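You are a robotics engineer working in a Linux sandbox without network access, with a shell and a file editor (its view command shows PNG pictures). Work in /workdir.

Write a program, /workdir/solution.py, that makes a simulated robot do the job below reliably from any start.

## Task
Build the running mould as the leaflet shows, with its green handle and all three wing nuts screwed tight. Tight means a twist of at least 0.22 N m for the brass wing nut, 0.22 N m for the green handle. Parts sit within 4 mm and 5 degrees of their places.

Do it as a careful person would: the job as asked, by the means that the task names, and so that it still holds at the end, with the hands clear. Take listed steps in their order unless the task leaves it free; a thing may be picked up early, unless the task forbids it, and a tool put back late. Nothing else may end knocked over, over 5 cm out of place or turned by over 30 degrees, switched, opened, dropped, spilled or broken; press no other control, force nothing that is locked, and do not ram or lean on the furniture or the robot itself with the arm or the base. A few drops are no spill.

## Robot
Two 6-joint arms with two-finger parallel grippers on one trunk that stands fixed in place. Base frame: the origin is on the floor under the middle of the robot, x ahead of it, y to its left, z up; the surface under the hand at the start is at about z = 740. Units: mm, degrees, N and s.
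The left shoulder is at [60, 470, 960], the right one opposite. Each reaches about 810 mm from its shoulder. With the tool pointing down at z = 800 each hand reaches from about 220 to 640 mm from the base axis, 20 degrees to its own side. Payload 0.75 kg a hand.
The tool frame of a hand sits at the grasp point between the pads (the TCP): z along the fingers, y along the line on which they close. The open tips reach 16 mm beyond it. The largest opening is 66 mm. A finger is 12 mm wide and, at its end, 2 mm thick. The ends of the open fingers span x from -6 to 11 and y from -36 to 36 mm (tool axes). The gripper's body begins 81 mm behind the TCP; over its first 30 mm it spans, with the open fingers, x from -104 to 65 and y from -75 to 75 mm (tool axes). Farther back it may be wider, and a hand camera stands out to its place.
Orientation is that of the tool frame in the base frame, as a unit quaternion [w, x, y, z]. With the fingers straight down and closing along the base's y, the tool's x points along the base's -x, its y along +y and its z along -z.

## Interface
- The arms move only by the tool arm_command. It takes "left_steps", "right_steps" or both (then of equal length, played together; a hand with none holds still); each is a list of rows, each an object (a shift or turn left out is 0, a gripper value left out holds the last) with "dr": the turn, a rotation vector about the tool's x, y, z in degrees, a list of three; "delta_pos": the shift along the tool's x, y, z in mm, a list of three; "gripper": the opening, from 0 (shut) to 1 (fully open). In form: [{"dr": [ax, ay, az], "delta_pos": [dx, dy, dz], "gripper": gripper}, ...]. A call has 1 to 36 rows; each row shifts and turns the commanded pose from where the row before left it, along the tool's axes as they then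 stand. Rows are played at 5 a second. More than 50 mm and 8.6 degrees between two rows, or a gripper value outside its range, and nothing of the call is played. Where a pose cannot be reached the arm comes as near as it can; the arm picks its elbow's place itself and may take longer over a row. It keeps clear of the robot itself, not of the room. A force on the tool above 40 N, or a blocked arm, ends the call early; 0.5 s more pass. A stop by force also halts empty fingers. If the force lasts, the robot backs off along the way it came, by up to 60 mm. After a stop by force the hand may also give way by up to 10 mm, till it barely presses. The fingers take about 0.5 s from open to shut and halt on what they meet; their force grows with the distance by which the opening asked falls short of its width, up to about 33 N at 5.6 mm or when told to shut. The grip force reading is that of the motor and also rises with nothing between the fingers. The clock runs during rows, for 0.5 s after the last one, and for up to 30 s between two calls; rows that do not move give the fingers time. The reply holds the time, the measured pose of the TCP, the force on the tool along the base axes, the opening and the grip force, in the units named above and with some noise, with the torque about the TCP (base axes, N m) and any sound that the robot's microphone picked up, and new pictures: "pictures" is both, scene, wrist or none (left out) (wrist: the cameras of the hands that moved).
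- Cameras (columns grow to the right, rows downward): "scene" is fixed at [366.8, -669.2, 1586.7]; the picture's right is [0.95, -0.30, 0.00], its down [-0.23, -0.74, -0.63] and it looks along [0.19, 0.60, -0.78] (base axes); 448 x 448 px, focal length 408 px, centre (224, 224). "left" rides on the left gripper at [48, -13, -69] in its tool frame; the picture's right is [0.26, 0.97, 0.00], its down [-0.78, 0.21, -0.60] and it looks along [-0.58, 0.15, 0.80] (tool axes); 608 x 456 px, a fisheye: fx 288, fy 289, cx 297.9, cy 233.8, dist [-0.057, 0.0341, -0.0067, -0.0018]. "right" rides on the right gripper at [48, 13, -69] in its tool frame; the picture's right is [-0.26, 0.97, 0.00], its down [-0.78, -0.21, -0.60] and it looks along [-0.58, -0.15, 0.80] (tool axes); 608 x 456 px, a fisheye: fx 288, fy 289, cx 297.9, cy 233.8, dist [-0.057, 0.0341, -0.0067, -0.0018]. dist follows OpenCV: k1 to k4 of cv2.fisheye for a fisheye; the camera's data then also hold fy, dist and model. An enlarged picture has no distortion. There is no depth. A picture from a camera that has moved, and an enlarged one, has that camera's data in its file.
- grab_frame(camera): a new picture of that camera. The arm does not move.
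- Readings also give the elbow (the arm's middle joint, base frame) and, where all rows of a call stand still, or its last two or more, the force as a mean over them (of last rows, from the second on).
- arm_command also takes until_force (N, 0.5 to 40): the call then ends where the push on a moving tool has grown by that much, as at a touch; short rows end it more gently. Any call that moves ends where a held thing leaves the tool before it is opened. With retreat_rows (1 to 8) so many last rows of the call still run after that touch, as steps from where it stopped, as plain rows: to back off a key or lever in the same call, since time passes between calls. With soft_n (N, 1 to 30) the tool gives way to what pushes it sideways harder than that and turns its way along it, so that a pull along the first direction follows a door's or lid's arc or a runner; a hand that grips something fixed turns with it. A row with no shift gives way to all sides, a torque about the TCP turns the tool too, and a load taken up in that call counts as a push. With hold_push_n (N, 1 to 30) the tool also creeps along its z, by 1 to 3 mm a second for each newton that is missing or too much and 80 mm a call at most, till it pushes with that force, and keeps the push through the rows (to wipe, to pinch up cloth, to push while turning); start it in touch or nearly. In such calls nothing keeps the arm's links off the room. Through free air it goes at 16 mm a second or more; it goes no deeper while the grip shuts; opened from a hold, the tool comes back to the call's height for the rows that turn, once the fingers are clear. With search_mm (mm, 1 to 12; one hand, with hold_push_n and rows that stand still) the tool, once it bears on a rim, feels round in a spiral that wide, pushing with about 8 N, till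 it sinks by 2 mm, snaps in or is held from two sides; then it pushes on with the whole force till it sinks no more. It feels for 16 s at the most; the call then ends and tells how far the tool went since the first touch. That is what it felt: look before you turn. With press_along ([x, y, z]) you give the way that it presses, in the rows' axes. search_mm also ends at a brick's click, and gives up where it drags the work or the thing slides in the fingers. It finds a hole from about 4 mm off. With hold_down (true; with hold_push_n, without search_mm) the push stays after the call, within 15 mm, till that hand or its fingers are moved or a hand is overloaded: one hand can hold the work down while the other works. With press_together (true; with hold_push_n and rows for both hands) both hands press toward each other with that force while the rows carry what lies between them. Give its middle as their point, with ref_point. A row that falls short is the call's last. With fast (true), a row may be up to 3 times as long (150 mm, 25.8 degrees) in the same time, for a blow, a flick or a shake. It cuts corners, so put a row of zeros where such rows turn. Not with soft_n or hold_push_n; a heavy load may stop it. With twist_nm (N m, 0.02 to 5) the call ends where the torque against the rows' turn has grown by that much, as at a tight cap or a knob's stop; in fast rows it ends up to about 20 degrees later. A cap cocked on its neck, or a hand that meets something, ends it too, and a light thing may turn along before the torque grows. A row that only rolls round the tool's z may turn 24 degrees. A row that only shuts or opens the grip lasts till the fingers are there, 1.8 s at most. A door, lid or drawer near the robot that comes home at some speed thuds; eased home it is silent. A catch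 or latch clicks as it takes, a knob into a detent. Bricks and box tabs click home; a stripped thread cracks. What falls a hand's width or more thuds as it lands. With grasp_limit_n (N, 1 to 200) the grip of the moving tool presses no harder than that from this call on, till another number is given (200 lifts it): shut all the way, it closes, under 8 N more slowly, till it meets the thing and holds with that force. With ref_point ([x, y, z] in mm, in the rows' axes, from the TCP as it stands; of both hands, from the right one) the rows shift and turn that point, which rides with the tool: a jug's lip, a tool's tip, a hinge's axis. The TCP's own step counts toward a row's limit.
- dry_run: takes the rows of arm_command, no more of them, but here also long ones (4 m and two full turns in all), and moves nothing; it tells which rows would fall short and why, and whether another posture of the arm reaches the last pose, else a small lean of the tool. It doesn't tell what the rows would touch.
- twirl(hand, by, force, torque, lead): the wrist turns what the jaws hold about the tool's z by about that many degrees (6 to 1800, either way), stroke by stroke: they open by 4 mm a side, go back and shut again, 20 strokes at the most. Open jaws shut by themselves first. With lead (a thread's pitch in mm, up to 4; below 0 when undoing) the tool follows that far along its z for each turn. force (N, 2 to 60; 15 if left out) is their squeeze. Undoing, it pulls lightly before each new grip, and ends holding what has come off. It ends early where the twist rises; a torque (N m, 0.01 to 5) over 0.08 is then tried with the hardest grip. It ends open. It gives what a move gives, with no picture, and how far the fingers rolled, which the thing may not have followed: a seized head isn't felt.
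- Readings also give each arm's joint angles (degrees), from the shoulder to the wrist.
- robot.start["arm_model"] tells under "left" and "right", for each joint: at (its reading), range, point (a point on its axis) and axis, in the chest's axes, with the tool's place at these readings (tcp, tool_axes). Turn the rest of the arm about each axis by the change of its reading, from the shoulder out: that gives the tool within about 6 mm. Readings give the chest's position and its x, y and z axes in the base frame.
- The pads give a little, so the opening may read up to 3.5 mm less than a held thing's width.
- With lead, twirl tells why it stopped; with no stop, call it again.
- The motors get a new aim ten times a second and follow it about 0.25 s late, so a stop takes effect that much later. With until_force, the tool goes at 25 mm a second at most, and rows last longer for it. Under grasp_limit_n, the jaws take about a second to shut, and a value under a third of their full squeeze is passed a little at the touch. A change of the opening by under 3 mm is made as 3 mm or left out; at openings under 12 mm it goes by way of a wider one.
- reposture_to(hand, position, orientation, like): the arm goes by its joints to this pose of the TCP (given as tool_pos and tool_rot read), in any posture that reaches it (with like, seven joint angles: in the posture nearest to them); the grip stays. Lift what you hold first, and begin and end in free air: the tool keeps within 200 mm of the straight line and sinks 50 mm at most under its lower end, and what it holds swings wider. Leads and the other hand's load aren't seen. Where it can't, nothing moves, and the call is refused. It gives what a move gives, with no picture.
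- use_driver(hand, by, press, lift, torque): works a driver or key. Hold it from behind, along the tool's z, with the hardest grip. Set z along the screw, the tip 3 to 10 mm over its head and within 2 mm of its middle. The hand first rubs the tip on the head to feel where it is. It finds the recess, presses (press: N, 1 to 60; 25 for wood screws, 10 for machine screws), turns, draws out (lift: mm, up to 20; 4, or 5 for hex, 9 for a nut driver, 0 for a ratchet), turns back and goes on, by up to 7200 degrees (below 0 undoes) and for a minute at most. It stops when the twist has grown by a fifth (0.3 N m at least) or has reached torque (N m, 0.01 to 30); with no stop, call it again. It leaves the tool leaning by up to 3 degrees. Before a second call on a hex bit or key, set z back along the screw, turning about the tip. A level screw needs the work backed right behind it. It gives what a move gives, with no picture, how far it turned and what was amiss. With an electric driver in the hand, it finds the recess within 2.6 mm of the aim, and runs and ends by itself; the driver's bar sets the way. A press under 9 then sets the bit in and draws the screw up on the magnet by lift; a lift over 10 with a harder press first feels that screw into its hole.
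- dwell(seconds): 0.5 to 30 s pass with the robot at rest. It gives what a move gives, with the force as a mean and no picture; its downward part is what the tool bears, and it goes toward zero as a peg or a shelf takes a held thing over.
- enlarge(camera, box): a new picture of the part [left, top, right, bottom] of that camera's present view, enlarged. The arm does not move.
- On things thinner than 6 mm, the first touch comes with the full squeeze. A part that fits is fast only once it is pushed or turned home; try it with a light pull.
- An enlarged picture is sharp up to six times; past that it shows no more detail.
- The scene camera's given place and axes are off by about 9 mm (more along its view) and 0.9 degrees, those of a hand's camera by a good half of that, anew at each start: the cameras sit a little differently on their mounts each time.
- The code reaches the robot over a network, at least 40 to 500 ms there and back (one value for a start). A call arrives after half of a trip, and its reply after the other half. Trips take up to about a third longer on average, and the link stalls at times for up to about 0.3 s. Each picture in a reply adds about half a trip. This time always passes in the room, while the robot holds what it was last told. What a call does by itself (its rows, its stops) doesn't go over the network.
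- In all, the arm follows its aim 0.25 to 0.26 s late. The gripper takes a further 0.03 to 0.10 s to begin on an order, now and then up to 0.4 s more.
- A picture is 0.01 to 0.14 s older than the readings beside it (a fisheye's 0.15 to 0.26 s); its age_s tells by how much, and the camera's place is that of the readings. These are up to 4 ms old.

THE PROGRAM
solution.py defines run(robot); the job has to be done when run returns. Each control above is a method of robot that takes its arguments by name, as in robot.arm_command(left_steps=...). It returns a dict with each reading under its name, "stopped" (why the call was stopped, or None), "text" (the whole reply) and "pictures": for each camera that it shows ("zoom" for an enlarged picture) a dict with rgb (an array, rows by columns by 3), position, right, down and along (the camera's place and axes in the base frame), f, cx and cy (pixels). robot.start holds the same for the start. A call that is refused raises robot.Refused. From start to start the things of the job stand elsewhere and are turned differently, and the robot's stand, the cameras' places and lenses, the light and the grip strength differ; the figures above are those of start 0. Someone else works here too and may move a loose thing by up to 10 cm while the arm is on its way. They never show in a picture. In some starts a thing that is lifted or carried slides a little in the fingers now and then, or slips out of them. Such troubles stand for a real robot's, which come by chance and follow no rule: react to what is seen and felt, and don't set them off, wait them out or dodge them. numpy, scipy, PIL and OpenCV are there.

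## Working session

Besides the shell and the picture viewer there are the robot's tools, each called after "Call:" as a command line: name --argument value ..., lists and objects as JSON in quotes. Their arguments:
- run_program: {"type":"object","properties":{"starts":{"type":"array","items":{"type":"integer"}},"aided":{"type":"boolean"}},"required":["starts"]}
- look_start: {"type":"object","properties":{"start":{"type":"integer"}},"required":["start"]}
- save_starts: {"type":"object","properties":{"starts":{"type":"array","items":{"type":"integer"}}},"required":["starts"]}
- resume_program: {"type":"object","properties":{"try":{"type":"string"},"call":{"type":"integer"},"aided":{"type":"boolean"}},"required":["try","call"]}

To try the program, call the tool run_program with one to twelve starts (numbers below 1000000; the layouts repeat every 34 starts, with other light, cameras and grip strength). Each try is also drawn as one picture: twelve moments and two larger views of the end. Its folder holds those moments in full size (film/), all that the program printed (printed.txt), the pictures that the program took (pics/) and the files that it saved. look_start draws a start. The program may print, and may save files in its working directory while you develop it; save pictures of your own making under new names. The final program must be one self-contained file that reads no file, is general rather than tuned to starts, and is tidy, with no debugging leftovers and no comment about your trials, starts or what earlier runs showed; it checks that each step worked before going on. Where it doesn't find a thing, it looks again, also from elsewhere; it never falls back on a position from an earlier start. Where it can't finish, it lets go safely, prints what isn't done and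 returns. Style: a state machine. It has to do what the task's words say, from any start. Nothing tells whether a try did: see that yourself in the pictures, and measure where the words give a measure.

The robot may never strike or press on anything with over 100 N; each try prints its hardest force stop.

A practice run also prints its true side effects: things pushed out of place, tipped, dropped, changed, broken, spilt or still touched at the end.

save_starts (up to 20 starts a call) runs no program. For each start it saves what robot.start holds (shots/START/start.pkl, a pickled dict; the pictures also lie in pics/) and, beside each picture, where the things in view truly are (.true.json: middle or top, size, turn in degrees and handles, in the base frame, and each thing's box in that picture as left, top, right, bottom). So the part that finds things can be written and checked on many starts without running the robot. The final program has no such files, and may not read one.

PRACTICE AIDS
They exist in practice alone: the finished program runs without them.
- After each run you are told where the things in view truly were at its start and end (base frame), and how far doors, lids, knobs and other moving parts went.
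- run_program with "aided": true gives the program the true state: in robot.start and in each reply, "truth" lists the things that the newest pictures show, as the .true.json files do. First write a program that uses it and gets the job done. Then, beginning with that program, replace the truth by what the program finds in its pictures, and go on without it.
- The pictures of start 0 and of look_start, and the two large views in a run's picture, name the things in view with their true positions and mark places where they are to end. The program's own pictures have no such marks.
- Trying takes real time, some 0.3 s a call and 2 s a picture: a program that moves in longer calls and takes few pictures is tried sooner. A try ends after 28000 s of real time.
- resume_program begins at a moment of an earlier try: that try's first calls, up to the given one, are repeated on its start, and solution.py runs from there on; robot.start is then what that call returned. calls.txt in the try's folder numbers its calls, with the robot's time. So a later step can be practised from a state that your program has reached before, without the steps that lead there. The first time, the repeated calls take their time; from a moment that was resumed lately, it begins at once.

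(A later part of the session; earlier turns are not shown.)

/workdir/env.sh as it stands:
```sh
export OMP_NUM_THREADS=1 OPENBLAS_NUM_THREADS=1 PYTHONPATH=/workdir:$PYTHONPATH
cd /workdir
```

```bash
. /workdir/env.sh; cd /workdir; cat src/p9z*.py; cat lib.py; cat src/dev1.py; cat src/go.py
```

```text
# ---------------------------------------------------------------- the job

THINGS = dict(leaflet=1, stock=1, slipper=1, brace=2, template=1, rest=1, handle=1, nut=3)
PATIENCE, ASKEW = 8, 0.8


class Job(Screwer):
    """The state machine: a state for each step of the leaflet, and one that deals with setbacks."""

    def __init__(self, robot):
        super().__init__(robot)
        self.site = self.trouble = None
        self.parts, self.finished, self.setbacks = {}, set(), collections.Counter()

    def run(self):
        handlers = {State.SURVEY: self.look_about, State.PREPARE: self.prepare, State.SLIPPER: self.set_slipper,
                    State.CHECK: self.check, State.RECOVER: self.recover, State.GIVE_UP: self.give_up}
        handlers.update({state: functools.partial(self.screw_on if place.part in SCREWS else self.put_on, state)
                         for state, place in PLACES.items() if place.stud})
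        state = self.pending()
        while state is not State.DONE:
            try:
                trace(self, '==', state.name)
                state = handlers[state]()
            except Exception as trouble:
                print(f'{state.name}: {trouble}')
                trace(self, blame(trouble))
                self.trouble = trouble
                self.setbacks[self.pending()] += 1
                if state is State.GIVE_UP:
                    return
                state = State.RECOVER if self.setbacks[self.pending()] < PATIENCE else State.GIVE_UP

    def pending(self):
        return next(state for state in State if state not in self.finished)

    def finish(self, state):
        self.finished.add(state)
        return self.pending()

    def part(self, state):
        """The part for a step: of like parts, the one in a hand, or else by the shortest ways."""
        if state in self.parts and self.parts[state].base:
            return self.parts[state]
        name = PLACES[state].part
        steps = [s for s, place in PLACES.items() if place.part == name and not (s in self.parts and self.parts[s].base)]
        loose, held = [body for body in self.named(name) if not body.base], [arm.load for arm in self.arms]

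        def cost(order):
            ways = [norm(body.centre - (self.site @ PLACES[s].seats[0])[:3, 3]) ** 2 for s, body in zip(steps, order)]
            return order[0] not in held, sum(ways)

        self.parts.update(zip(steps, min(itertools.permutations(loose), key=cost)))
        return self.parts[state]

    def look_about(self):
        """Calibrates the arms and finds all things; what is missing is sought again from other postures."""
        self.bodies, views = [], self.survey(10.0 * bool(self.setbacks))
        if not calibrate(self.arms, views):
            raise Setback('the pictures of the bench do not agree')
        self.bench = bench_outline(views)
        for again in (False, True):
            for name, count in THINGS.items():
                if len(self.named(name)) < count:
                    self.bodies += find(views, name, self.bench, self.bodies, count - len(self.named(name)))
            missing = [name for name, count in THINGS.items() if len(self.named(name)) < count]
            trace(self, *[f'{b.name[:4]} {b.score:.2f}' for b in self.bodies], missing)
            if missing and not again:
                views += self.survey(10.0)
        if set(missing) - {'leaflet'}:
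            raise Setback(f'not found: {", ".join(missing)}')
        return self.finish(State.SURVEY)

    def prepare(self):
        """Chooses where to build, and clears that site."""
        if self.site is None:
            self.site = self.best_site()
            trace(self, 'site', self.site[:2, 3], azimuth(self.site[:3, 0]), gap(self.site, self.slipper.T))
        self.make_room(False)
        return self.finish(State.PREPARE)

    def best_site(self):
        """The site that does best in a rehearsal, of those that look about as good at first sight."""
        options = []
        for site, rough in zip(*sites(self, self.slipper)):
            if all(rough + 16 < cost for cost, _ in options):
                options.append((rough + self.rehearse(site), site))
                trace(self, 'site?', site[:2, 3], azimuth(site[:3, 0]), rough, options[-1][0] - rough)
        return min(options, key=lambda option: option[0])[1]

    def rehearse(self, site):
        """What it would cost to bring the large parts to a site and to tighten the screws there."""
        stage, cost, mould = copy.copy(self), 0.0, ghosts(site)
        fixtures = [body for body in self.bodies if body.name not in GRASPS]
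        gone = [body for body in self.others(*fixtures) if min(separation(body, ghost) for ghost in mould[:2]) < ELBOW_ROOM]
        for index, (state, place) in enumerate(PLACES.items()):
            if place.part in SCREWS:
                stage.bodies, screw = fixtures + mould[:index + 1], mould[index]
                cost += min(2 * max(stage.team(state, screw.at(screw.T @ pose(rz(yaw))))[0] for yaw in (0, 60, 120)), 2 * DEAD_END)
            elif place.part != 'brace':
                body = self.named(place.part)[0]
                cost += min(Plan(self, body, site @ place.seats, 0.0, mould[:index], gone=gone).total, DEAD_END)
                gone.append(body)
        return cost

    def make_room(self, foresee):
        """Puts aside the parts that lie on the site and, with foresight, those that the mould would bar the way to."""
        self.reserved = ghosts(self.site)
        states = [state for state, place in PLACES.items() if place.stud and state not in self.finished]
        for state in states * 2:
            body, standing = self.part(state), ghosts(self.site, state)
            task, held = (body, self.site @ PLACES[state].seats, 0.0, standing), any(arm.load is body for arm in self.arms)
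            if body.base:
                continue
            if foresee and not held and not self.failures[body] and picking_cost(self, body, self.others(body)) > AWKWARD and best_slide(self, body):
                self.slide(body)
            move = held or min(separation(body, ghost) for ghost in standing[:2]) < ELBOW_ROOM - 6
            if foresee and not move:
                gone = [self.part(earlier) for earlier in states[:states.index(state)]]
                move = Plan(self, *task, aside=True).total + 0.7 < min(Plan(self, *task, gone=gone).total, DEAD_END)
            if move:
                self.put_aside(*task)

    def put_aside(self, body, goals, costs, standing):
        step = self.bring(body, goals, costs, standing, True)
        self.put(step.arm, step.T)

    def set_slipper(self):
        if (np.array(gap(self.site, self.slipper.T)) > (12, 5)).any():
            step = self.bring(self.slipper, [self.site])
            self.put(step.arm, step.T)
        self.site = levelled(self.slipper.T, BENCH)
        self.make_room(True)
        return self.finish(State.SLIPPER)

    def put_on(self, state):
        body = self.part(state)
        if not body.base:
            step = self.bring(body, self.seats(state))
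            self.lower(step.arm, state, int(np.argmin([gap(seat, step.T)[1] for seat in self.seats(state)])))
        return self.finish(state)

    def screw_on(self, state):
        body, stud = self.part(state), PLACES[state].stud
        if not body.base:
            self.start_thread(state, body)
        self.run_down(body, stud, self.seats(state)[0, 2, 3])
        if state is State.HANDLE:
            self.clamp(body)
        else:
            self.tighten(state, body)
        return self.finish(state)

    def clamp(self, handle):
        """Tightens the handle, and does so anew if it has clamped the stock askew."""
        for attempt in range(4):
            if attempt:
                self.wrench(State.HANDLE, handle, 0, undo=True)
            self.square(handle)
            self.tighten(State.HANDLE, handle)
            self.overview(2)
            if abs(self.skew) < ASKEW + 0.1 * attempt:
                return

    def check(self):
        """Looks the mould over from several sides and takes the hands away."""
        views = self.overview(3)
        for state, body in self.parts.items():
            twin = body.at(body.T)
            score = refine(views, twin, self.others(body), loose=slack(2, 2))
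            trace(self, state.name, score, difference(twin.T, body.T))
            if score < SEEN or norm(twin.centre - body.centre) > 4:
                print(f'The {state.name.lower().replace("_", " ")} was not seen in its place at the end.')
        for arm in self.arms:
            self.park(arm)
        print('All steps are done.')
        return State.DONE

    def free_hands(self, anyhow):
        for arm in self.arms:
            if arm.load and arm.width < 0.5 * arm.grasp.width:
                self.dropped(arm)
            if not arm.load and arm.width > 3 and self.clearance(arm, arm.q) < 15:
                self.grip(arm, arm.width + 16)
        for arm in sorted(self.arms, key=lambda arm: bool(arm.load)):
            self.back_off(arm)
        for arm in self.arms:
            if arm.load:
                self.unload(arm, anyhow)

    def try_place(self, views, body):
        """Mounts a lost part if the views show it in its place or on its stud."""
        state = self.pending()
        if self.parts.get(state) is not body or body.base:
            return
        self.track(nearest_views(views, self.slipper, self.others(self.slipper), 4))
        places, screw = self.seats(state), body.name in SCREWS
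        twin = body.at(shifted(places[0], 3 * screw * Z))
        known = self.others(body)
        score = best_fit(nearest_views(views, twin, known, 4), twin, known, shifted(places, 3 * screw * Z), slack([1, 1, 3], [1, 1, 15]))
        off = twin.T[:3, 3] - places[0, :3, 3]
        trace(self, 'in place?', score, off)
        if score > 0.5 and norm(off[:2]) < 3 and off[2] < (7.5 if screw else 2.5):
            self.mount(body, twin.T)

    def draw_away(self, body):
        """Draws the mould by its handle away from a part that it bars the way to."""
        screws = [state for state, place in PLACES.items() if place.part in SCREWS and state not in self.finished]
        by = mould_shift(self, body, screws) if not body.base else None
        trace(self, 'draw away', by)
        if by is not None:
            arm = self.clasp(self.parts[State.HANDLE], 'centre', lambda T: -T[:3, 0] @ self.slipper.T[:3, 1])
            self.line(arm, shifted(arm.tool(), by), 25)
            self.slipper.T = shifted(self.slipper.T, by)
            self.grip(arm, WIDE)
            self.back_off(arm)
            self.overview(2)
            self.site = levelled(self.slipper.T, BENCH)
            self.reserved, self.failures[body] = ghosts(self.site), 0

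    def recover(self):
        """Frees the hands and looks again where everything is."""
        count, lost = self.setbacks[self.pending()], getattr(self.trouble, 'body', None)
        self.free_hands(count > 2)
        if State.SURVEY in self.finished:
            views, loose = self.survey(10.0 * (count > 1)), self.others(*(arm.load for arm in self.arms))
            if lost in loose:
                views += self.look_round(lost, 3, 200 + lost.shape.radius)
                self.review(views, [self.slipper])
                self.try_place(views, lost)
            if lost in self.review(views, loose):
                raise Lost(lost, 'is nowhere to be seen')
            if not any(body.base for body in self.bodies):
                self.finished.discard(State.SLIPPER)
            elif State.HANDLE in self.finished and lost in loose and (isinstance(self.trouble, Stuck) or self.failures[lost] > 2):
                self.draw_away(lost)
        return self.pending()

    def give_up(self):
        """Says what is not done, puts down what is held and takes the hands away."""
        print('Not done:', ', '.join(state.name.lower().replace('_', ' ') for state in PLACES if state not in self.finished))
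        try:
            self.free_hands(True)
        finally:
            for arm in self.arms:
                self.park(arm)
        return State.DONE


def run(robot):
    Job(robot).run()
import sys,pickle,glob,json,time
sys.path.insert(0,'/workdir')
import dv
for f in sorted(glob.glob('/workdir/src/p[1-9]*.py')): exec(compile(open(f).read(),f,'exec'))
def draw(v,bodies,col=(255,255,0),k=2,hide=None):
    im=cv2.resize(dv.bright(v.rgb),None,fx=k,fy=k,interpolation=cv2.INTER_CUBIC)
    for b in bodies:
        i,sh,e=edge_points(v,b,hide or bodies,5/k)
        for u in (v.project(apply(b.T,e[:,0]+sh[:,None]*(e[:,1]-e[:,0])))+0.5)*k-0.5: cv2.circle(im,tuple((u*8).round().astype(int)),4,col,-1,cv2.LINE_AA,3)
    return im
def survey_of(run):
    L=dv.load(run); arms={h:Arm(h,L[0]) for h in('left','right')}; E,VT=pickle.load(open(f'/workdir/runs/{run}/cal.pkl','rb'))
    for a,e in zip(arms.values(),E): a.errors=e
    V=[]
    for d,(h,q,T) in zip([d for d in L if d['_name']=='grab_frame'],VT):
        a=arms[h]; v=View(d['pictures'][h],T,[a.hand(T@inv(a.eye()),66,False)]); v.arm,v.q,v.width=a,q,66; V.append(v)
    return list(arms.values()),V,L
NAMES={'drying plaster roundel':'decor','cornice sample':'decor2','mould slipper':'slipper','mould stock':'stock','zinc template':'template','red brace':'brace','green handle':'handle','brass wing nut':'nut','template rest':'rest','leaflet':'leaflet'}
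def truth_of(L):
    out=[]
    for d in L:
        for t in d.get('truth') or []:
            if not any(t['name']==o['name'] and norm(np.subtract(t['centre'],o['centre']))<8 for o in out): out.append(t)
    return out
RUNS=sorted(r.split('/')[-1] for r in glob.glob('/workdir/runs/009_*')+glob.glob('/workdir/runs/010_*')+glob.glob('/workdir/runs/017_*')+glob.glob('/workdir/runs/018_*'))
RUNS.sort(key=lambda r:int(r.split('start')[1]))
exec(open('/workdir/src/dev1.py').read())
def state_at(L,n):
    """the rig as it was before call n"""
    return thaw([d for d in L if d['_n']==n][0]['_before'],None)
def view_at(L,n):
    d=[d for d in L if d['_n']==n][0]; rig=thaw(d['_before'],None); h=d['_kw']['camera']; arm=[a for a in rig.arms if a.name==h][0]
    if 'left_tool_pos' in d: arm.read(d)
    if d['_name']=='grab_frame':
        p=d['pictures'][h]; q=arm.q; v=View(p,arm.camera(q),[arm.hand(arm.tool(q),whole=False),rig.other(arm).hand()])
    else:
        p=d['pictures']['zoom']; q=arm.q; v=View(p,arm.camera(q)@inv(arm.chain(q)[2]@arm.mount)@picture_pose(p),[arm.hand(arm.tool(q),whole=False),rig.other(arm).hand()])
    v.arm,v.q,v.width=arm,q,arm.width
    return v,rig
def rig_of(run):
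    import os
    f=f'/workdir/tmp/rig_{run}.pkl'
    if not os.path.exists(f):
        A,V,L=survey_of(run); rig=Builder.__new__(Builder); rig.robot=Log.__new__(Log); rig.arms=A; rig.random=np.random.default_rng(0)
        rig.bodies=[Body(n,SHAPES[n],T) for n,T in pickle.load(open(f'/workdir/tmp/det_{run}.pkl','rb'))]
        rig.bench=bench_outline(V); rig.reserved=[]
        for a in A: a.read(L[70]); a.told(a.aim_for(a.q)); a.adrift=True
        open(f,'wb').write(freeze(rig))
    rig=thaw(open(f,'rb').read(),Log.__new__(Log)); rig.failures=collections.Counter()
    return rig
import sys, inspect, pickle, time, io, base64, zlib
np.set_printoptions(precision=2,suppress=True,linewidth=170)
class _P(pickle.Pickler):
    def persistent_id(s,o):
        if isinstance(o,type) and globals().get(o.__name__) is o and o.__module__==Arm.__module__: return ('g',o.__name__)
        if isinstance(o,Log): return ('robot',0)
        if isinstance(o,(View,Exception)): return ('view',0)
        if isinstance(o,np.ndarray) and o.ndim==3 and o.dtype==np.uint8: return ('img',o.shape)
        if isinstance(o,Shape):
            for k,v in SHAPES.items():
                if v is o: return ('shape',k)
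class _U(pickle.Unpickler):
    def persistent_load(s,p): return Exception if p[1] in ('Lost','Stuck') else globals()[p[1]] if p[0]=='g' else s.robot if p[0]=='robot' else None if p[0]=='view' else np.broadcast_to(np.uint8(0),p[1]) if p[0]=='img' else SHAPES[p[1]]
def freeze(o):
    f=io.BytesIO(); _P(f).dump(o); return zlib.compress(f.getvalue())
def thaw(b,robot):
    u=_U(io.BytesIO(zlib.decompress(b))); u.robot=robot; return u.load()
class Log:
    def __init__(s,robot,n=0):
        s.r=robot; s.n=n; s.Refused=robot.Refused; s.start=robot.start; s.rig=None; s.add('start',{},robot.start,None)
    def add(s,name,kw,r,state):
        d={k:v for k,v in r.items() if k not in('pictures','text')}; d['_before']=state
        d['text']=r.get('text')
        d['pictures']={c:{k:(v if k!='rgb' else cv2.imencode('.png',v)[1]) for k,v in p.items()} for c,p in (r.get('pictures') or {}).items()}
        with open('log.pkl','ab') as f: pickle.dump((s.n,name,kw,d),f)
        s.n+=1; s.last=r
    def __getattr__(s,name):
        def f(**kw):
            state=freeze(s.rig) if s.rig else None
            r=getattr(s.r,name)(**kw); s.add(name,kw,r,state)
            for a in s.rig.arms if s.rig else []:
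                if a.name+'_steps' in kw or kw.get('hand')==a.name: a.was=(a.aim,a.sent,bool(r.get('stopped')))
            return r
        return f
def restore(robot,cls=None):
    robot=Log(robot,CALL); rig=thaw(base64.b64decode(STATE),robot); robot.rig=rig
    if cls: rig.__class__=cls
    for a in rig.arms:
        a.read(robot.start); a.push=getattr(a,'push',0.0); a.observed=getattr(a,'observed',False); a.illusion=getattr(a,'illusion',np.zeros(3)); rig.failures=getattr(rig,'failures',collections.Counter())
        if not hasattr(a,'sent'): a.told(a.aim); a.adrift=True
        elif a.adrift and hasattr(a,'was'): a.aim,a.sent,a.adrift=a.was
    return rig
def say(rig,*a):
    with open('trace.txt','a') as f: print(f'[{rig.robot.n-1}]',*a,file=f)
def finish(rig): rig.robot.dwell(seconds=0.5)
T0=time.time()
def trace(rig,*a):
    if a[0]=='==': a=a+(f'cpu {time.process_time():.0f} wall {time.time()-T0:.0f}',)
    if 'last' in getattr(rig.robot,'__dict__',{}) and not (a[0] in('inspect','track') and any(sys._getframe(k).f_code.co_name=='feed' for k in (2,3,4) if k<len(inspect.stack(0)))): say(rig,*[f'{x:.2f}' if isinstance(x,float) else x for x in a])
def show(steps): return ' '.join(f"{s.arm.name[0]}{'SGDA'[s.kind]}({s.T[0,3]:.0f},{s.T[1,3]:.0f}|t{angle_between((s.T@s.grasp.T)[:3,2],-Z):.0f})" for s in steps)
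def blame(e):
    import traceback
    tb=traceback.extract_tb(e.__traceback__)
    s=type(e).__name__+' '+'>'.join(f'{f.name}:{f.lineno}' for f in tb[1:])
    if not isinstance(e,Setback): print(s); raise e
    return s+' : '+str(e)
PATIENCE=4
def run(robot):
    if 'CALL' in globals():
        rig=restore(robot,Job)
        for k,v in dict(site=None,trouble=None,parts={},finished={State.SURVEY},setbacks=collections.Counter()).items(): rig.__dict__.setdefault(k,v)
    else:
        robot=Log(robot); rig=Job(robot); robot.rig=rig
    rig.run(); finish(rig)
```

```bash
. /workdir/env.sh; cd /workdir; cat src/p9_building.py
```

```text
# ---------------------------------------------------------------- building the mould

FEELERS = np.vstack([np.zeros((2, 3)), circle(0.9, 5)[[0, 2, 4, 1, 3]], circle(1.7, 5)[[1, 3, 0, 2, 4]], circle(2.5, 4)[[1, 3, 0, 2]]])
SWINGS = (0, 0, 1, -1, 0, 2, -2, 1, -1, 0, 3, -3, 0, 0, 0, 0)
TIPPED = 4.0
RIDGE = np.mgrid[-9:10:18, 60:151:10, 73:74].reshape(3, -1).T
Gate = collections.namedtuple('Gate', 'height points lean', defaults=[np.zeros(3)])


def gates(state, flipped):
    """The heights above its seat at which these points of a part may catch, and the way to lean it past."""
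    far = (-89 if flipped else 89) * X
    return {State.STOCK: [Gate(61, [[0, 0, 18]]), Gate(21.5, [[0, 25, 18]])],
            State.TEMPLATE: [Gate(32.7, [[0, 132, 70]]), Gate(14, [[0, 20, 56]], -X), Gate(8.9, [[0, 0, 70]])],
            State.LOW_BRACE: [Gate(30.7, [far]), Gate(19, [-far])], State.HIGH_BRACE: [Gate(19, [far, -far])]}[state]


def feelers(gate, pivot):
    """Small moves with which a part feels its way past a gate; it swings about the pivot once that sits on a stud."""
    points = np.array(gate.points)
    if pivot is None:
        return [shifted(turned(np.eye(4), rz(0.4 * swing), points.mean(0)), off) for off, swing in zip(FEELERS, SWINGS)]
    return [shifted(turned(np.eye(4), rz(np.degrees(swing / norm((points[0] - pivot)[:2]))), pivot), (1 + index % 3) * gate.lean)
            for index, swing in enumerate(SWINGS[:12])]


class Builder(Handler):
    """Puts the parts on the slipper's studs."""

    @property
    def slipper(self):
        return self.named('slipper')[0]

    def stud(self, name):
        return apply(levelled(self.named(STUDS[name].part)[0].T, BENCH), STUDS[name].top)

    def seats(self, state):
        """Where the part of a step belongs, as the mould now stands."""
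        part, stud, nominal = PLACES[state]
        if part == 'template':
            return levelled(self.named('stock')[0].T, BENCH)[None]
        if part == 'brace':
            return brace_seats(self.stud(stud), self.stud('stock'), BENCH + nominal[0, 2, 3])
        if part in SCREWS:
            return seats(self.stud(stud)[:2], BENCH + nominal[0, 2, 3], ANY_WAY)
        return levelled(self.slipper.T, BENCH) @ nominal

    def mount(self, body, T):
        body.T = T
        body.mount(self.slipper)

    def track(self, views, aloft=False, extra=None):
        """Fits the slipper and what is mounted on it to new pictures, if these show enough of it; extra things are fitted along."""
        slipper, before, extra = self.slipper, levelled(self.slipper.T, BENCH), extra or {}
        riders = {body: body.seat for body in self.bodies if body.base is slipper}
        loose = {body: slack([0.4, 0.4, 0.2], [0.2, 0.2, 1], pivot=body.T[:3, 3] - body.centre) for body in riders}
        loose[slipper] = slack([4, 4, 4], [2, 2, 3]) if aloft else slack([4, 4, 0.3], [0.2, 0.2, 3])
        origins = {thing: thing.seat for thing in extra}

        def reset(T, seats):
            slipper.T = T
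            for thing, seat in seats.items():
                thing.seat = seat

        def attempt(T):
            reset(T, riders | origins)
            scores = fit(views, loose | extra, self.others(*loose, *extra))
            scores = np.array([scores[body] for body in loose])
            return scores.prod(1).sum() / (scores[:, 1].sum() + 5), scores[:, 1].sum()

        score, count = attempt(before)
        if count < 40:
            trace(self, 'track: too little', count)
            return reset(before, riders)
        if score < 0.6:
            pivot = views[0].arm.tool(views[0].q)[:3, 3]
            starts = [shifted(turned(before, rz(yaw), pivot), by) for yaw in (0, -4, 4) for by in [0, *circle(5, 5)]]
            starts += [turned(before, rz(yaw), pivot) for yaw in range(-8, -41, -5)]
            score, count = attempt(max(starts, key=lambda T: attempt(T)[0] + 0.03 * (T is starts[0])))
        if score < SEEN:
            reset(before, riders | origins)
            raise Lost(slipper, 'is not where it was')
        swinging = [body for body in self.named('stock') + self.named('template') if body in riders]
        braced = all(brace in riders for brace in self.named('brace'))
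        if swinging and not braced and max(view.sees(apply(swinging[-1].T, RIDGE), self.bodies).mean() for view in views) > 0.4:
            riders.update({body: seats(CENTRE_STUD, 0, [np.clip(azimuth(swinging[-1].seat[:3, 0]), -2, 2)])[0] for body in swinging})
        trace(self, 'track', score, int(count), difference(slipper.T, before)[[0, 1, 2, 5]], *[f'stock yaw {azimuth(s[:3, 0]):.2f}' for b, s in riders.items() if b.name == 'stock'], *[difference(t.T, s) for t, s in origins.items()])
        reset(slipper.T, riders)

    def watch(self, arm):
        """Looks where the load and the mould are. An observing camera is aligned with the arm's own by what both of them see."""
        views = self.glance(arm)
        if len(views) == 1:
            self.track(views)
        else:
            self.track(views, extra={arm.load: grip_slack(arm), views[1]: slack(0.7, 0.15)})
            arm.carry(arm.load, inv(arm.tool()) @ arm.load.T)
        return views

    def observe(self, arm, seat):
        """Has the other hand watch from the side, as the load hides the mould from its own hand's camera."""
        way = arm.postures(np.array([shifted(seat, rise * Z) @ inv(arm.hold) for rise in (0, 40)]))
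        other, target = self.other(arm), arm.load.at(shifted(seat, 20 * Z))
        cost, goal = self.vantage(other, target, (190, 240, 300), (22, 35, 48), shunned=way[np.isfinite(way).all(1)], blind=seat[:3, 0])
        if np.isfinite(cost):
            self.go(other, goal)
            self.play(other, [other.aim] * 2)
            arm.observed = True
        trace(self, 'observer', cost, apply(inv(target.T), other.camera()[:3, 3]) - target.shape.centre)

    def height(self, body, T, points):
        """How far the highest of these points of a body lies above its place at T."""
        return (apply(body.T, points) - apply(T, points))[:, 2].max()

    def feed(self, arm, goal, points, floor, step=2.5):
        """Lowers the load in short steps till these points of it are down to floor above their goal.

        It ends early where the load stands on something or tips in the fingers. Returns the height that is left.
        """
        stalls, left, hold = 0, self.height(arm.load, goal(), points), arm.hold
        while left > floor and stalls < 2 and gap(hold, arm.hold)[1] < TIPPED:
            down = 3.5 if stalls else np.clip((left - floor) / 1.5, 2.5, step)
            self.follow(arm, [self.posture(arm, shifted(goal(), (left - down) * Z) @ inv(arm.hold))], 0.1)
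            self.watch(arm)
            before, left = left, self.height(arm.load, goal(), points)
            stalls = stalls + 1 if before - left < 1 else 0
            trace(self, 'feed', *(apply(inv(goal()) @ arm.load.T, points) - points).round(1), f'tip {gap(hold, arm.hold)[1]:.1f}')
        return left

    def lower(self, arm, state, way):
        """Lets the load down over its studs, this way round.

        The template starts aside and leans a little till it is nearly home, so that its plate misses the stock.
        """
        body, passes, met = arm.load, gates(state, way), np.zeros((0, 3))
        first, plate = passes[0].height, state is State.TEMPLATE

        def home():
            return self.seats(state)[way]

        def seat(aside=0.0):
            return home() @ turned(pose(None, aside * X), ry(-2.0 * plate), 70 * Z)

        def above(height, aside=0.0):
            return shifted(seat(aside), height * Z) @ inv(arm.hold)

        self.reach(arm, home() @ pose(None, OVERHEAD[body.name]) @ inv(arm.hold))
        self.watch(arm)
        if state is not State.STOCK:
            self.observe(arm, home())
            self.watch(arm)
        if plate:
            self.line(arm, above(OVERHEAD[body.name][2], 4))
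            self.feed(arm, lambda: seat(4), passes[0].points, first + 14, 10)
        self.place(arm, above(first + 8), speed=30)
        self.watch(arm)
        for gate in passes:
            moves, met = feelers(gate, met[0] if len(met) else None), np.vstack([met, gate.points])
            self.feed(arm, lambda: seat() @ moves[0], met, gate.height + 5, 5)
            for move in moves:
                if self.feed(arm, lambda: seat() @ move, met, gate.height - 4) < gate.height - 3:
                    break
                self.line(arm, above(gate.height + 3), 20)
                self.watch(arm)
            else:
                raise Setback(f'the {body.name} does not go over its studs')
        if all(self.feed(arm, lambda: home() @ move, met, -3, 4) > 3.5 for move in moves[:6]):
            raise Setback(f'the {body.name} does not go home')
        self.let_go(arm)
        self.mount(body, home())
        self.watch(arm)

    def overview(self, count):
        """So many pictures of the whole mould from different sides."""
        views = self.look_round(self.slipper.at(self.slipper.T @ pose(None, 50 * Y + 20 * Z)), count, 250)
        self.track(views)
        return views

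    @property
    def skew(self):
        """By how many degrees the stock was last seen to stand askew in the slipper."""
        return azimuth(self.named('stock')[0].seat[:3, 0])


# ---------------------------------------------------------------- screwing

PITCH, ROLL, WIDE, PULL, HOLD = 1.25, 160.0, 56.0, 7.0, 16.0
SEATED, BITING, FIRM, TIGHT = 0.07, 0.28, 0.42, 0.6
SQUARE, STOCK_FOOT, BESIDE, WALK = 0.3, 155.0, 45.0, 3.0
Twist = collections.namedtuple('Twist', 'push short behind idle depths opening sweep strokes hard')
TWISTS = dict(nut=Twist(3, -9, 80, 39, [2] * 6, 22, 110, 1, 18), handle=Twist(12, 0.7, 0, 0, [0, 7.5, 0, 7.5, 0], 0, 140, 5, 9))


def askew(hold):
    """Whether a screw has tipped in the fingers; across them it would go on tipping."""
    return np.degrees(norm(hold[:2, 2] * [1, 1.5])) > TIPPED


def tight(twists):
    """Whether these readings of the wrist show a tight screw; they hold its friction and are noisy."""
    return max(twists) > TIGHT or max(map(min, twists, twists[1:])) > FIRM


def spent(twists, twist):
    """Whether it would gain nothing to twist on."""
    return twists[-1] > TIGHT or sum(reading > BITING for reading in twists) >= twist.hard


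class Screwer(Builder):
    """Turns the handle and the wing nuts on; the other hand holds the mould down for the last twist."""

    def upright(self, arm, point, roll):
        """A pose for the load upright at a point, with the wrist rolled about so far clockwise."""
        outward = (point - arm.shoulder) * [1, 1, 0]
        T = frame(-Z, np.cross(Z, outward), point) @ pose(rz(roll)) @ arm.hold
        return pose(levelled(T, 0)[:3, :3], point)

    def roll(self, arm, by, rate=100.0, **options):
        """Turns only the wrist, clockwise by so many degrees, at so many a second."""
        count = max(int(np.ceil(abs(by) / rate * 5)), 1)
        aims = [arm.aim + np.eye(6)[5] * arm.side * by * share for share in np.linspace(0, 1, count + 1)[1:]]
        self.play(arm, aims + aims[-1:], **options)

    def on_stud(self, body, stud):
        return pose(levelled(body.T, 0)[:3, :3], [*self.stud(stud)[:2], body.T[2, 3]])

    def holds(self, arm, stud):
        """Pulls lightly at the load; tells whether the stud comes along with it."""
        start = arm.tool()
        self.line(arm, shifted(start, PULL * Z), 20)
        self.track(self.glance(arm), True)
        apart = arm.load.T[2, 3] - apply(self.named(STUDS[stud].part)[0].T, STUDS[stud].top)[2]
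        trace(self, 'pull', apart, arm.tool()[2, 3] - start[2, 3], self.slipper.T[2, 3] - BENCH, rvec(self.slipper.T)[:2])
        self.line(arm, start, 15)
        self.watch(arm)
        return apart < 0.5

    def present(self, state, body):
        """Holds a screw above its stud; returns the arm.

        If it has tipped in the fingers, it is gripped anew, where possible after standing it on the mould beside the stud.
        """
        stud = PLACES[state].stud
        for _ in range(6):
            arm = self.bring(body, self.seats(state)).arm
            self.reach(arm, self.upright(arm, self.stud(stud) + 25 * Z, -ROLL) @ inv(arm.hold))
            self.watch(arm)
            if not askew(arm.hold):
                return arm
            arm.grasp.final = False
            along = unit((self.stud('high' if stud == 'stock' else 'stock') - self.stud(stud)) * [1, 1, 0])
            beside = self.upright(arm, self.seats(state)[0, :3, 3] + BESIDE * along, -ROLL / 2)
            if strain(arm, beside @ inv(arm.hold)) + upright_strain(arm, beside[None, :3, 3] + 30 * Z)[0] < 12:
                self.put(arm, beside)
        raise Lost(body, 'does not stay upright in the fingers')

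    def start_thread(self, state, body):
        """Sets a screw on its stud, turns it till its thread has taken, and opens the fingers."""
        stud, foot, arm = PLACES[state].stud, np.zeros((1, 3)), None

        def at(height, roll, off=0):
            return self.upright(arm, self.stud(stud) + off + height * Z, roll)

        def winding(height, first, last, off):
            return [self.posture(arm, at(height, roll, off) @ inv(arm.hold)) for roll in np.linspace(first, last, 17)[1:]]

        def takes(rest, path):
            try:
                arm.push = TWISTS[body.name].push
                self.follow(arm, path, relax=False)
                self.lean(arm, 0)
                self.watch(arm)
                trace(self, 'thread', rest, self.height(body, at(0, ROLL), foot), arm.q[5], arm.width)
                return self.height(body, at(0, ROLL), foot) < min(rest - 0.7, -2.1) or self.holds(arm, stud)
            except Setback as setback:
                if arm.side * arm.q[5] < 60 - ROLL or not arm.load:
                    raise
                arm.load = None
                raise Lost(body, f'was left on its stud: {setback}') from setback

        for off in FEELERS[:8]:
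            if arm is None or askew(arm.hold):
                arm = self.present(state, body)
            self.place(arm, at(5, -ROLL, off) @ inv(arm.hold), 1.0, 30)
            self.watch(arm)
            rest = self.feed(arm, lambda: at(0, -ROLL, off), foot, -4)
            if rest < 0.1 and norm((body.T[:3, 3] - self.stud(stud))[:2]) < 2:
                if takes(rest, winding(rest - 3.5, -ROLL, ROLL, off)):
                    self.grip(arm, WIDE)
                    arm.load = None
                    return self.mount(body, self.on_stud(body, stud))
                self.follow(arm, winding(1, ROLL, -ROLL, off))
            self.line(arm, shifted(arm.tool(), (7 - rest) * Z), 20)
            self.watch(arm)
        raise Setback(f'the thread of the {body.name} does not take')

    def sight(self, arm, body, stud):
        """Sees how far a screw on its stud has turned and sunk. Where the mould seems to stand off it, the screw is believed."""
        views, known = self.watch(arm), self.others(body)
        starts = [self.on_stud(body, stud) @ pose(rz(yaw)) for yaw in range(0, 180, 20 if body.name == 'nut' else 180)]
        score = best_fit(views, body, known, starts, slack([0.5, 0.5, 1.5], [0.5, 0.5, 15]))
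        if score < 0.55:
            twin = body.at(body.T)
            wider = best_fit(views, twin, known, [shifted(T, by) for T in starts for by in circle(2.5, 5)], slack([2, 2, 1.5], [0.5, 0.5, 15]))
            off = (twin.T[:3, 3] - self.stud(stud)) * [1, 1, 0]
            trace(self, 'wider', score, wider, off)
            if wider > max(score + 0.1, SEEN) and norm(off) < 5:
                self.slipper.T = shifted(self.slipper.T, off)
                score, body.T = wider, twin.T
        trace(self, 'sight', body.name, score, 'height', body.T[2, 3] - self.stud(stud)[2], 'yaw', azimuth(body.seat[:3, 0]))
        if score < SEEN:
            body.mount(None)
            raise Lost(body, 'is not on its stud')
        self.mount(body, self.on_stud(body, stud))

    def stances(self, arm, body, stud, behind, sweep):
        """Tool poses round a screw with the fingers so far behind its wings, from which the wrist can sweep on."""
        T = self.on_stud(body, stud)
        tools = np.array([T @ pose(rz(behind + yaw)) @ GRASPS[body.name][0].T for yaw in range(0, 360, 180 if body.name == 'nut' else 15)])
        rolls = arm.side * arm.postures(tools)[:, 5]
        return [tools[i] for i in np.argsort(rolls) if -ROLL - 6 < rolls[i] < ROLL + 6 - sweep]

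    def hover(self, arm, T):
        """Brings the open fingers above a tool pose at a screw."""
        self.ready(arm, WIDE)
        self.reach(arm, shifted(T, RISE * Z))

    def straddle(self, arm, body, stud, T):
        """Stands the open fingers round a screw in this pose, corrected by a look at the screw."""
        stance = inv(body.T) @ T

        def tool():
            options = [body.T @ pose(rz(yaw)) @ stance for yaw in (0, 180)]
            return min(options, key=lambda option: gap(option, T)[1])

        if arm.tool()[2, 3] > T[2, 3] + 15:
            self.sight(arm, body, stud)
            self.line(arm, tool(), 35)
        else:
            self.roll(arm, arm.side * (self.posture(arm, T)[5] - arm.q[5]))
        self.sight(arm, body, stud)
        if self.settle(arm, tool(), 0.9, 4) > 4:
            raise Setback(f'the fingers do not get round the {body.name}')

    def clasp(self, body, stud, liking):
        """Grips a screw on its stud in the stance that is most to this liking; returns the arm."""
        arm = min(self.arms, key=lambda arm: upright_strain(arm, body.centre[None] + 15 * Z)[0] + ramp(norm(arm.tool()[:3, 3] - body.centre), 50, 100))
        stances = self.stances(arm, body, stud, 0, 0)
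        if not stances:
            raise Lost(self.slipper, 'is out of reach')
        T = max(stances, key=liking) if liking else stances[0]
        if arm.adrift or gap(arm.tool(), T)[0] > 10:
            self.hover(arm, T)
        self.straddle(arm, body, stud, T)
        self.grip(arm, 0)
        return arm

    def release(self, arm, body, start, idle=0.0):
        """Lets go of a screw that has turned with the wrist from this angle on, but for an idle way."""
        rolled = arm.side * (arm.q[5] - start) - idle
        trace(self, 'stroke', start, rolled, arm.twist, arm.width)
        self.mount(body, shifted(body.T @ pose(rz(-rolled)), -rolled / 360 * PITCH * Z))
        if arm.push:
            self.lean(arm, 0)
        self.grip(arm, WIDE)

    def run_down(self, body, stud, seat):
        """Turns a nut down till it meets its seat at this height, the handle till just short of it.

        The hand bears down meanwhile, so that the thread does not lift the mould.
        """
        floor = seat + TWISTS[body.name].short
        for _ in range(14):
            if body.T[2, 3] < floor + 0.15:
                return
            arm, stopped = self.clasp(body, stud, None), False
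            self.lean(arm, TWISTS[body.name].push)
            start, height = arm.q[5], body.T[2, 3]
            try:
                self.roll(arm, np.clip((height - floor) / PITCH * 360, 0, ROLL - arm.side * start), 45 if height < seat + 2.3 else 100, twist_nm=SEATED)
            except Stopped as stop:
                stopped = True
                if 'torque' not in str(stop):
                    raise
            self.release(arm, body, start)
            if stopped:
                self.back_off(arm)
                self.sight(arm, body, stud)
                if body.T[2, 3] < seat + 1.2:
                    return
        raise Setback(f'the {body.name} does not come down on its seat')

    def square(self, handle):
        """Shifts the mould by its loose handle, so that the stock swings square on its far foot; the braces need that."""
        arm = self.clasp(handle, 'centre', lambda T: -T[:3, 0] @ self.slipper.T[:3, 1])
        for _ in range(5):
            self.watch(arm)
            if abs(self.skew) < SQUARE:
                break
            self.line(arm, shifted(arm.tool(), -np.radians(self.skew) * STOCK_FOOT * self.slipper.T[:3, 0]), 15)
        self.grip(arm, WIDE)

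    def prop(self, state, worker, postures):
        """The cost and the pose with which the other hand best holds the mould, clear of the worker's postures."""
        arm, tools, best = self.other(worker), levelled(self.slipper.T, BENCH) @ props(state), (np.inf, None)
        for cost, T in sorted(zip(strain(arm, tools, True), tools), key=lambda option: option[0]):
            for back in (0, RISE):
                above = backed(shifted(T, 12 * Z), back, True)
                q, hand = arm.postures(above), [arm.hand(above, 0)]
                free = room(arm, q, hand, self.bodies) if cost < best[0] and np.isfinite(q).all() else 0
                apart = min(arm_gap(arm, q, hand, worker, posture) for posture in postures) if free > 4 else 0
                cost += ramp(free, 11, 4) + ramp(apart, 40, 15) if apart > 15 else np.inf
            best = min(best, (cost, T), key=lambda option: option[0])
        return best

    def hold_down(self, arm, T):
        self.grip(arm, 0)
        self.go(arm, self.posture(arm, backed(shifted(T, 12 * Z), RISE, True)))
        self.press(arm, T, HOLD)

    def team(self, state, body):
        """The cost, the arm and the pose for the last twist of a screw, and the pose in which the other hand holds the mould."""
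        twist, stud, options = TWISTS[body.name], PLACES[state].stud, []
        for arm in self.arms:
            for T in self.stances(arm, body, stud, twist.behind, twist.sweep)[::1 if body.name == 'nut' else 4]:
                deepest = shifted(T, -max(twist.depths) * Z)
                swept = arm.postures(np.array([deepest @ pose(rz(roll)) for roll in np.linspace(0, twist.sweep, 4)] + [shifted(T, RISE * Z)]))
                cost = upright_strain(arm, T[None, :3, 3])[0]
                if np.isfinite(swept).all() and all(cost + 0.5 < option[0] for option in options):
                    holding, prop = self.prop(state, arm, swept)
                    options.append((cost + holding, arm, T, prop))
        return min(options, key=lambda option: option[0], default=(np.inf, None, None, None))

    def wrench(self, state, body, depth, undo=False):
        """Twists a screw on, or slackens it, while the mould is held; returns the wrist's readings.

        The handle is turned in the grip, till the fingers slip at the most; a nut by the sides of its wings.
        """
        twist, stud, (cost, arm, T, prop) = TWISTS[body.name], PLACES[state].stud, self.team(state, body)
        if not np.isfinite(cost):
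            raise Setback('no hand can hold the mould')
        T, twists = shifted(T, -depth * Z) @ pose(rz(twist.sweep * undo)), [0.0, 0.0]
        self.hover(arm, T)
        self.hold_down(self.other(arm), prop)
        for _ in range(2 if undo else twist.strokes):
            self.straddle(arm, body, stud, T)
            self.grip(arm, twist.opening)
            self.lean(arm, twist.push / 2 * (not twist.opening))
            start, place = arm.q[5], arm.tool()[:2, 3]
            while not spent(twists, twist) and abs(arm.q[5] - start) < twist.sweep - 8 and norm(arm.tool()[:2, 3] - place) < WALK:
                if not self.other(arm).push:
                    self.lean(self.other(arm), HOLD)
                self.roll(arm, -22 if undo else 4 if arm.twist > BITING else 10, 25)
                twists.append(arm.twist)
                trace(self, 'twist', arm.side * (arm.q[5] - start), arm.twist, arm.width)
            trace(self, 'walked', arm.tool()[:2, 3] - place)
            self.release(arm, body, start, twist.idle)
            if spent(twists, twist) or tight(twists):
                break
        self.sight(arm, body, stud)
        self.back_off(arm)
        self.back_off(self.other(arm))
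        return twists

    def tighten(self, state, body):
        """Twists till a screw is well tight, or has long withstood all that slipping fingers can give at several depths."""
        twist, twists = TWISTS[body.name], []
        for depth in twist.depths:
            twists += self.wrench(state, body, depth)
            if tight(twists):
                return
        if sum(reading > BITING for reading in twists) < 2 * twist.hard:
            raise Setback(f'the {body.name} does not get tight')
```

```bash
. /workdir/env.sh; cd /workdir; grep -n -A14 "== STOCK_NUT" runs/058_start47/trace.txt | cut -c1-220 | head -60; echo; tail -30 runs/058_start38/trace.txt | cut -c1-220
```

```text
504:[1264] == STOCK_NUT cpu 289 wall 3474
505-[1264] nut rS(477,-222|t44) rD(340,-200|t45) lD(340,-200|t45) lD(580,440|t45) lD(580,440|t0) lG(439,90|t0)
506-[1269] confirm nut 0.81 [ 0.99 -0.02 -0.29 -0.12 -0.6  -0.27]
507-[1272] confirm nut 0.79 [-0.26 -0.01  0.26 -0.45  0.06 -0.32]
508-[1277] inspect nut 0.71 [-0.34  0.43  0.33 -0.6  -0.25 -0.33] 39.60 [0. 0. 0.]
509-[1277] nut rD(340,-200|t45) lD(340,-200|t45) lD(580,440|t45) lD(580,440|t0) lG(439,90|t0)
510-[1280] inspect nut 0.67 [ 0.76  1.07 -0.42 -1.71  1.52 -2.54] 39.30 [0. 0. 0.]
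511-[1287] confirm nut 0.61 [-0.03 -0.52 -0.07  1.05  1.06 -0.24]
512-[1287] nut lS(340,-201|t44) lD(540,440|t45) lD(540,440|t0) lG(439,90|t0)
513-[1289] Setback screw_on:2764>start_thread:2428>present:2390>bring:2136>pick:2018>reach:1943>go:1013>route:1007 : no free way for the left arm
514-[1289] == RECOVER cpu 295 wall 3533
515:[1357] == STOCK_NUT cpu 297 wall 3649
516-[1357] nut lS(340,-200|t45) lD(540,440|t45) lD(540,440|t0) lG(438,90|t0)
517-[1358] Setback screw_on:2764>start_thread:2428>present:2390>bring:2136>pick:2018>reach:1943>go:1013>route:1007 : no free way for the left arm
518-[1358] == RECOVER cpu 299 wall 3653
519:[1426] == STOCK_NUT cpu 301 wall 3763
520-[1426] nut lS(340,-201|t44) lD(540,440|t45) lD(540,440|t0) lG(439,90|t0)
521-[1427] Setback screw_on:2764>start_thread:2428>present:2390>bring:2136>pick:2018>reach:1943>go:1013>route:1007 : no free way for the left arm
522-[1427] == RECOVER cpu 303 wall 3767
523:[1496] == STOCK_NUT cpu 305 wall 3883
524-[1496] nut lS(340,-200|t45) lD(540,440|t45) lD(540,440|t0) lG(439,90|t0)
525-[1497] Setback screw_on:2764>start_thread:2428>present:2390>bring:2136>pick:2018>reach:1943>go:1013>route:1007 : no free way for the left arm
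526-[1497] == GIVE_UP cpu 308 wall 3887

[1661] twist 64.52 0.63 22.50
[1661] walked [1.52 0.35]
[1661] stroke -45.80 25.52 0.63 22.50
[1664] track 0.76 596 [-0.53  0.09  0.06 -0.26] stock yaw 0.71
[1664] sight nut 0.78 height -7.21 yaw -135.39
[1667] == HIGH_NUT cpu 262 wall 3792
[1667] nut 
[1667] Stuck screw_on:2764>start_thread:2428>present:2390>bring:2129>slide:2096 : there is no free way to move the nut
[1667] == RECOVER cpu 268 wall 3798
[1746] track 0.77 1652 [-0.04 -0.06  0.23 -0.09] stock yaw 0.71
[1746] in place? 0.21 [ 0.63 -0.18  2.18]
[1746] draw away None
[1746] == HIGH_NUT cpu 272 wall 3931
[1746] nut 
[1746] Stuck screw_on:2764>start_thread:2428>present:2390>bring:2129>slide:2096 : there is no free way to move the nut
[1746] == RECOVER cpu 279 wall 3938
[1825] track 0.79 1068 [ 0.15 -0.01  0.1  -0.06] stock yaw 0.71
[1825] in place? 0.21 [-1.17 -0.3   3.32]
[1825] draw away None
[1825] == HIGH_NUT cpu 282 wall 4064
[1825] nut 
[1825] Stuck screw_on:2764>start_thread:2428>present:2390>bring:2129>slide:2096 : there is no free way to move the nut
[1825] == RECOVER cpu 289 wall 4071
[1903] track 0.77 1464 [ 0.27 -0.21  0.26 -0.  ] stock yaw 0.71
[1903] in place? 0.18 [-0.47  0.27  1.82]
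[1903] draw away None
[1903] == HIGH_NUT cpu 293 wall 4194
[1903] nut 
[1903] Stuck screw_on:2764>start_thread:2428>present:2390>bring:2129>slide:2096 : there is no free way to move the nut
[1903] == GIVE_UP cpu 300 wall 4201
```

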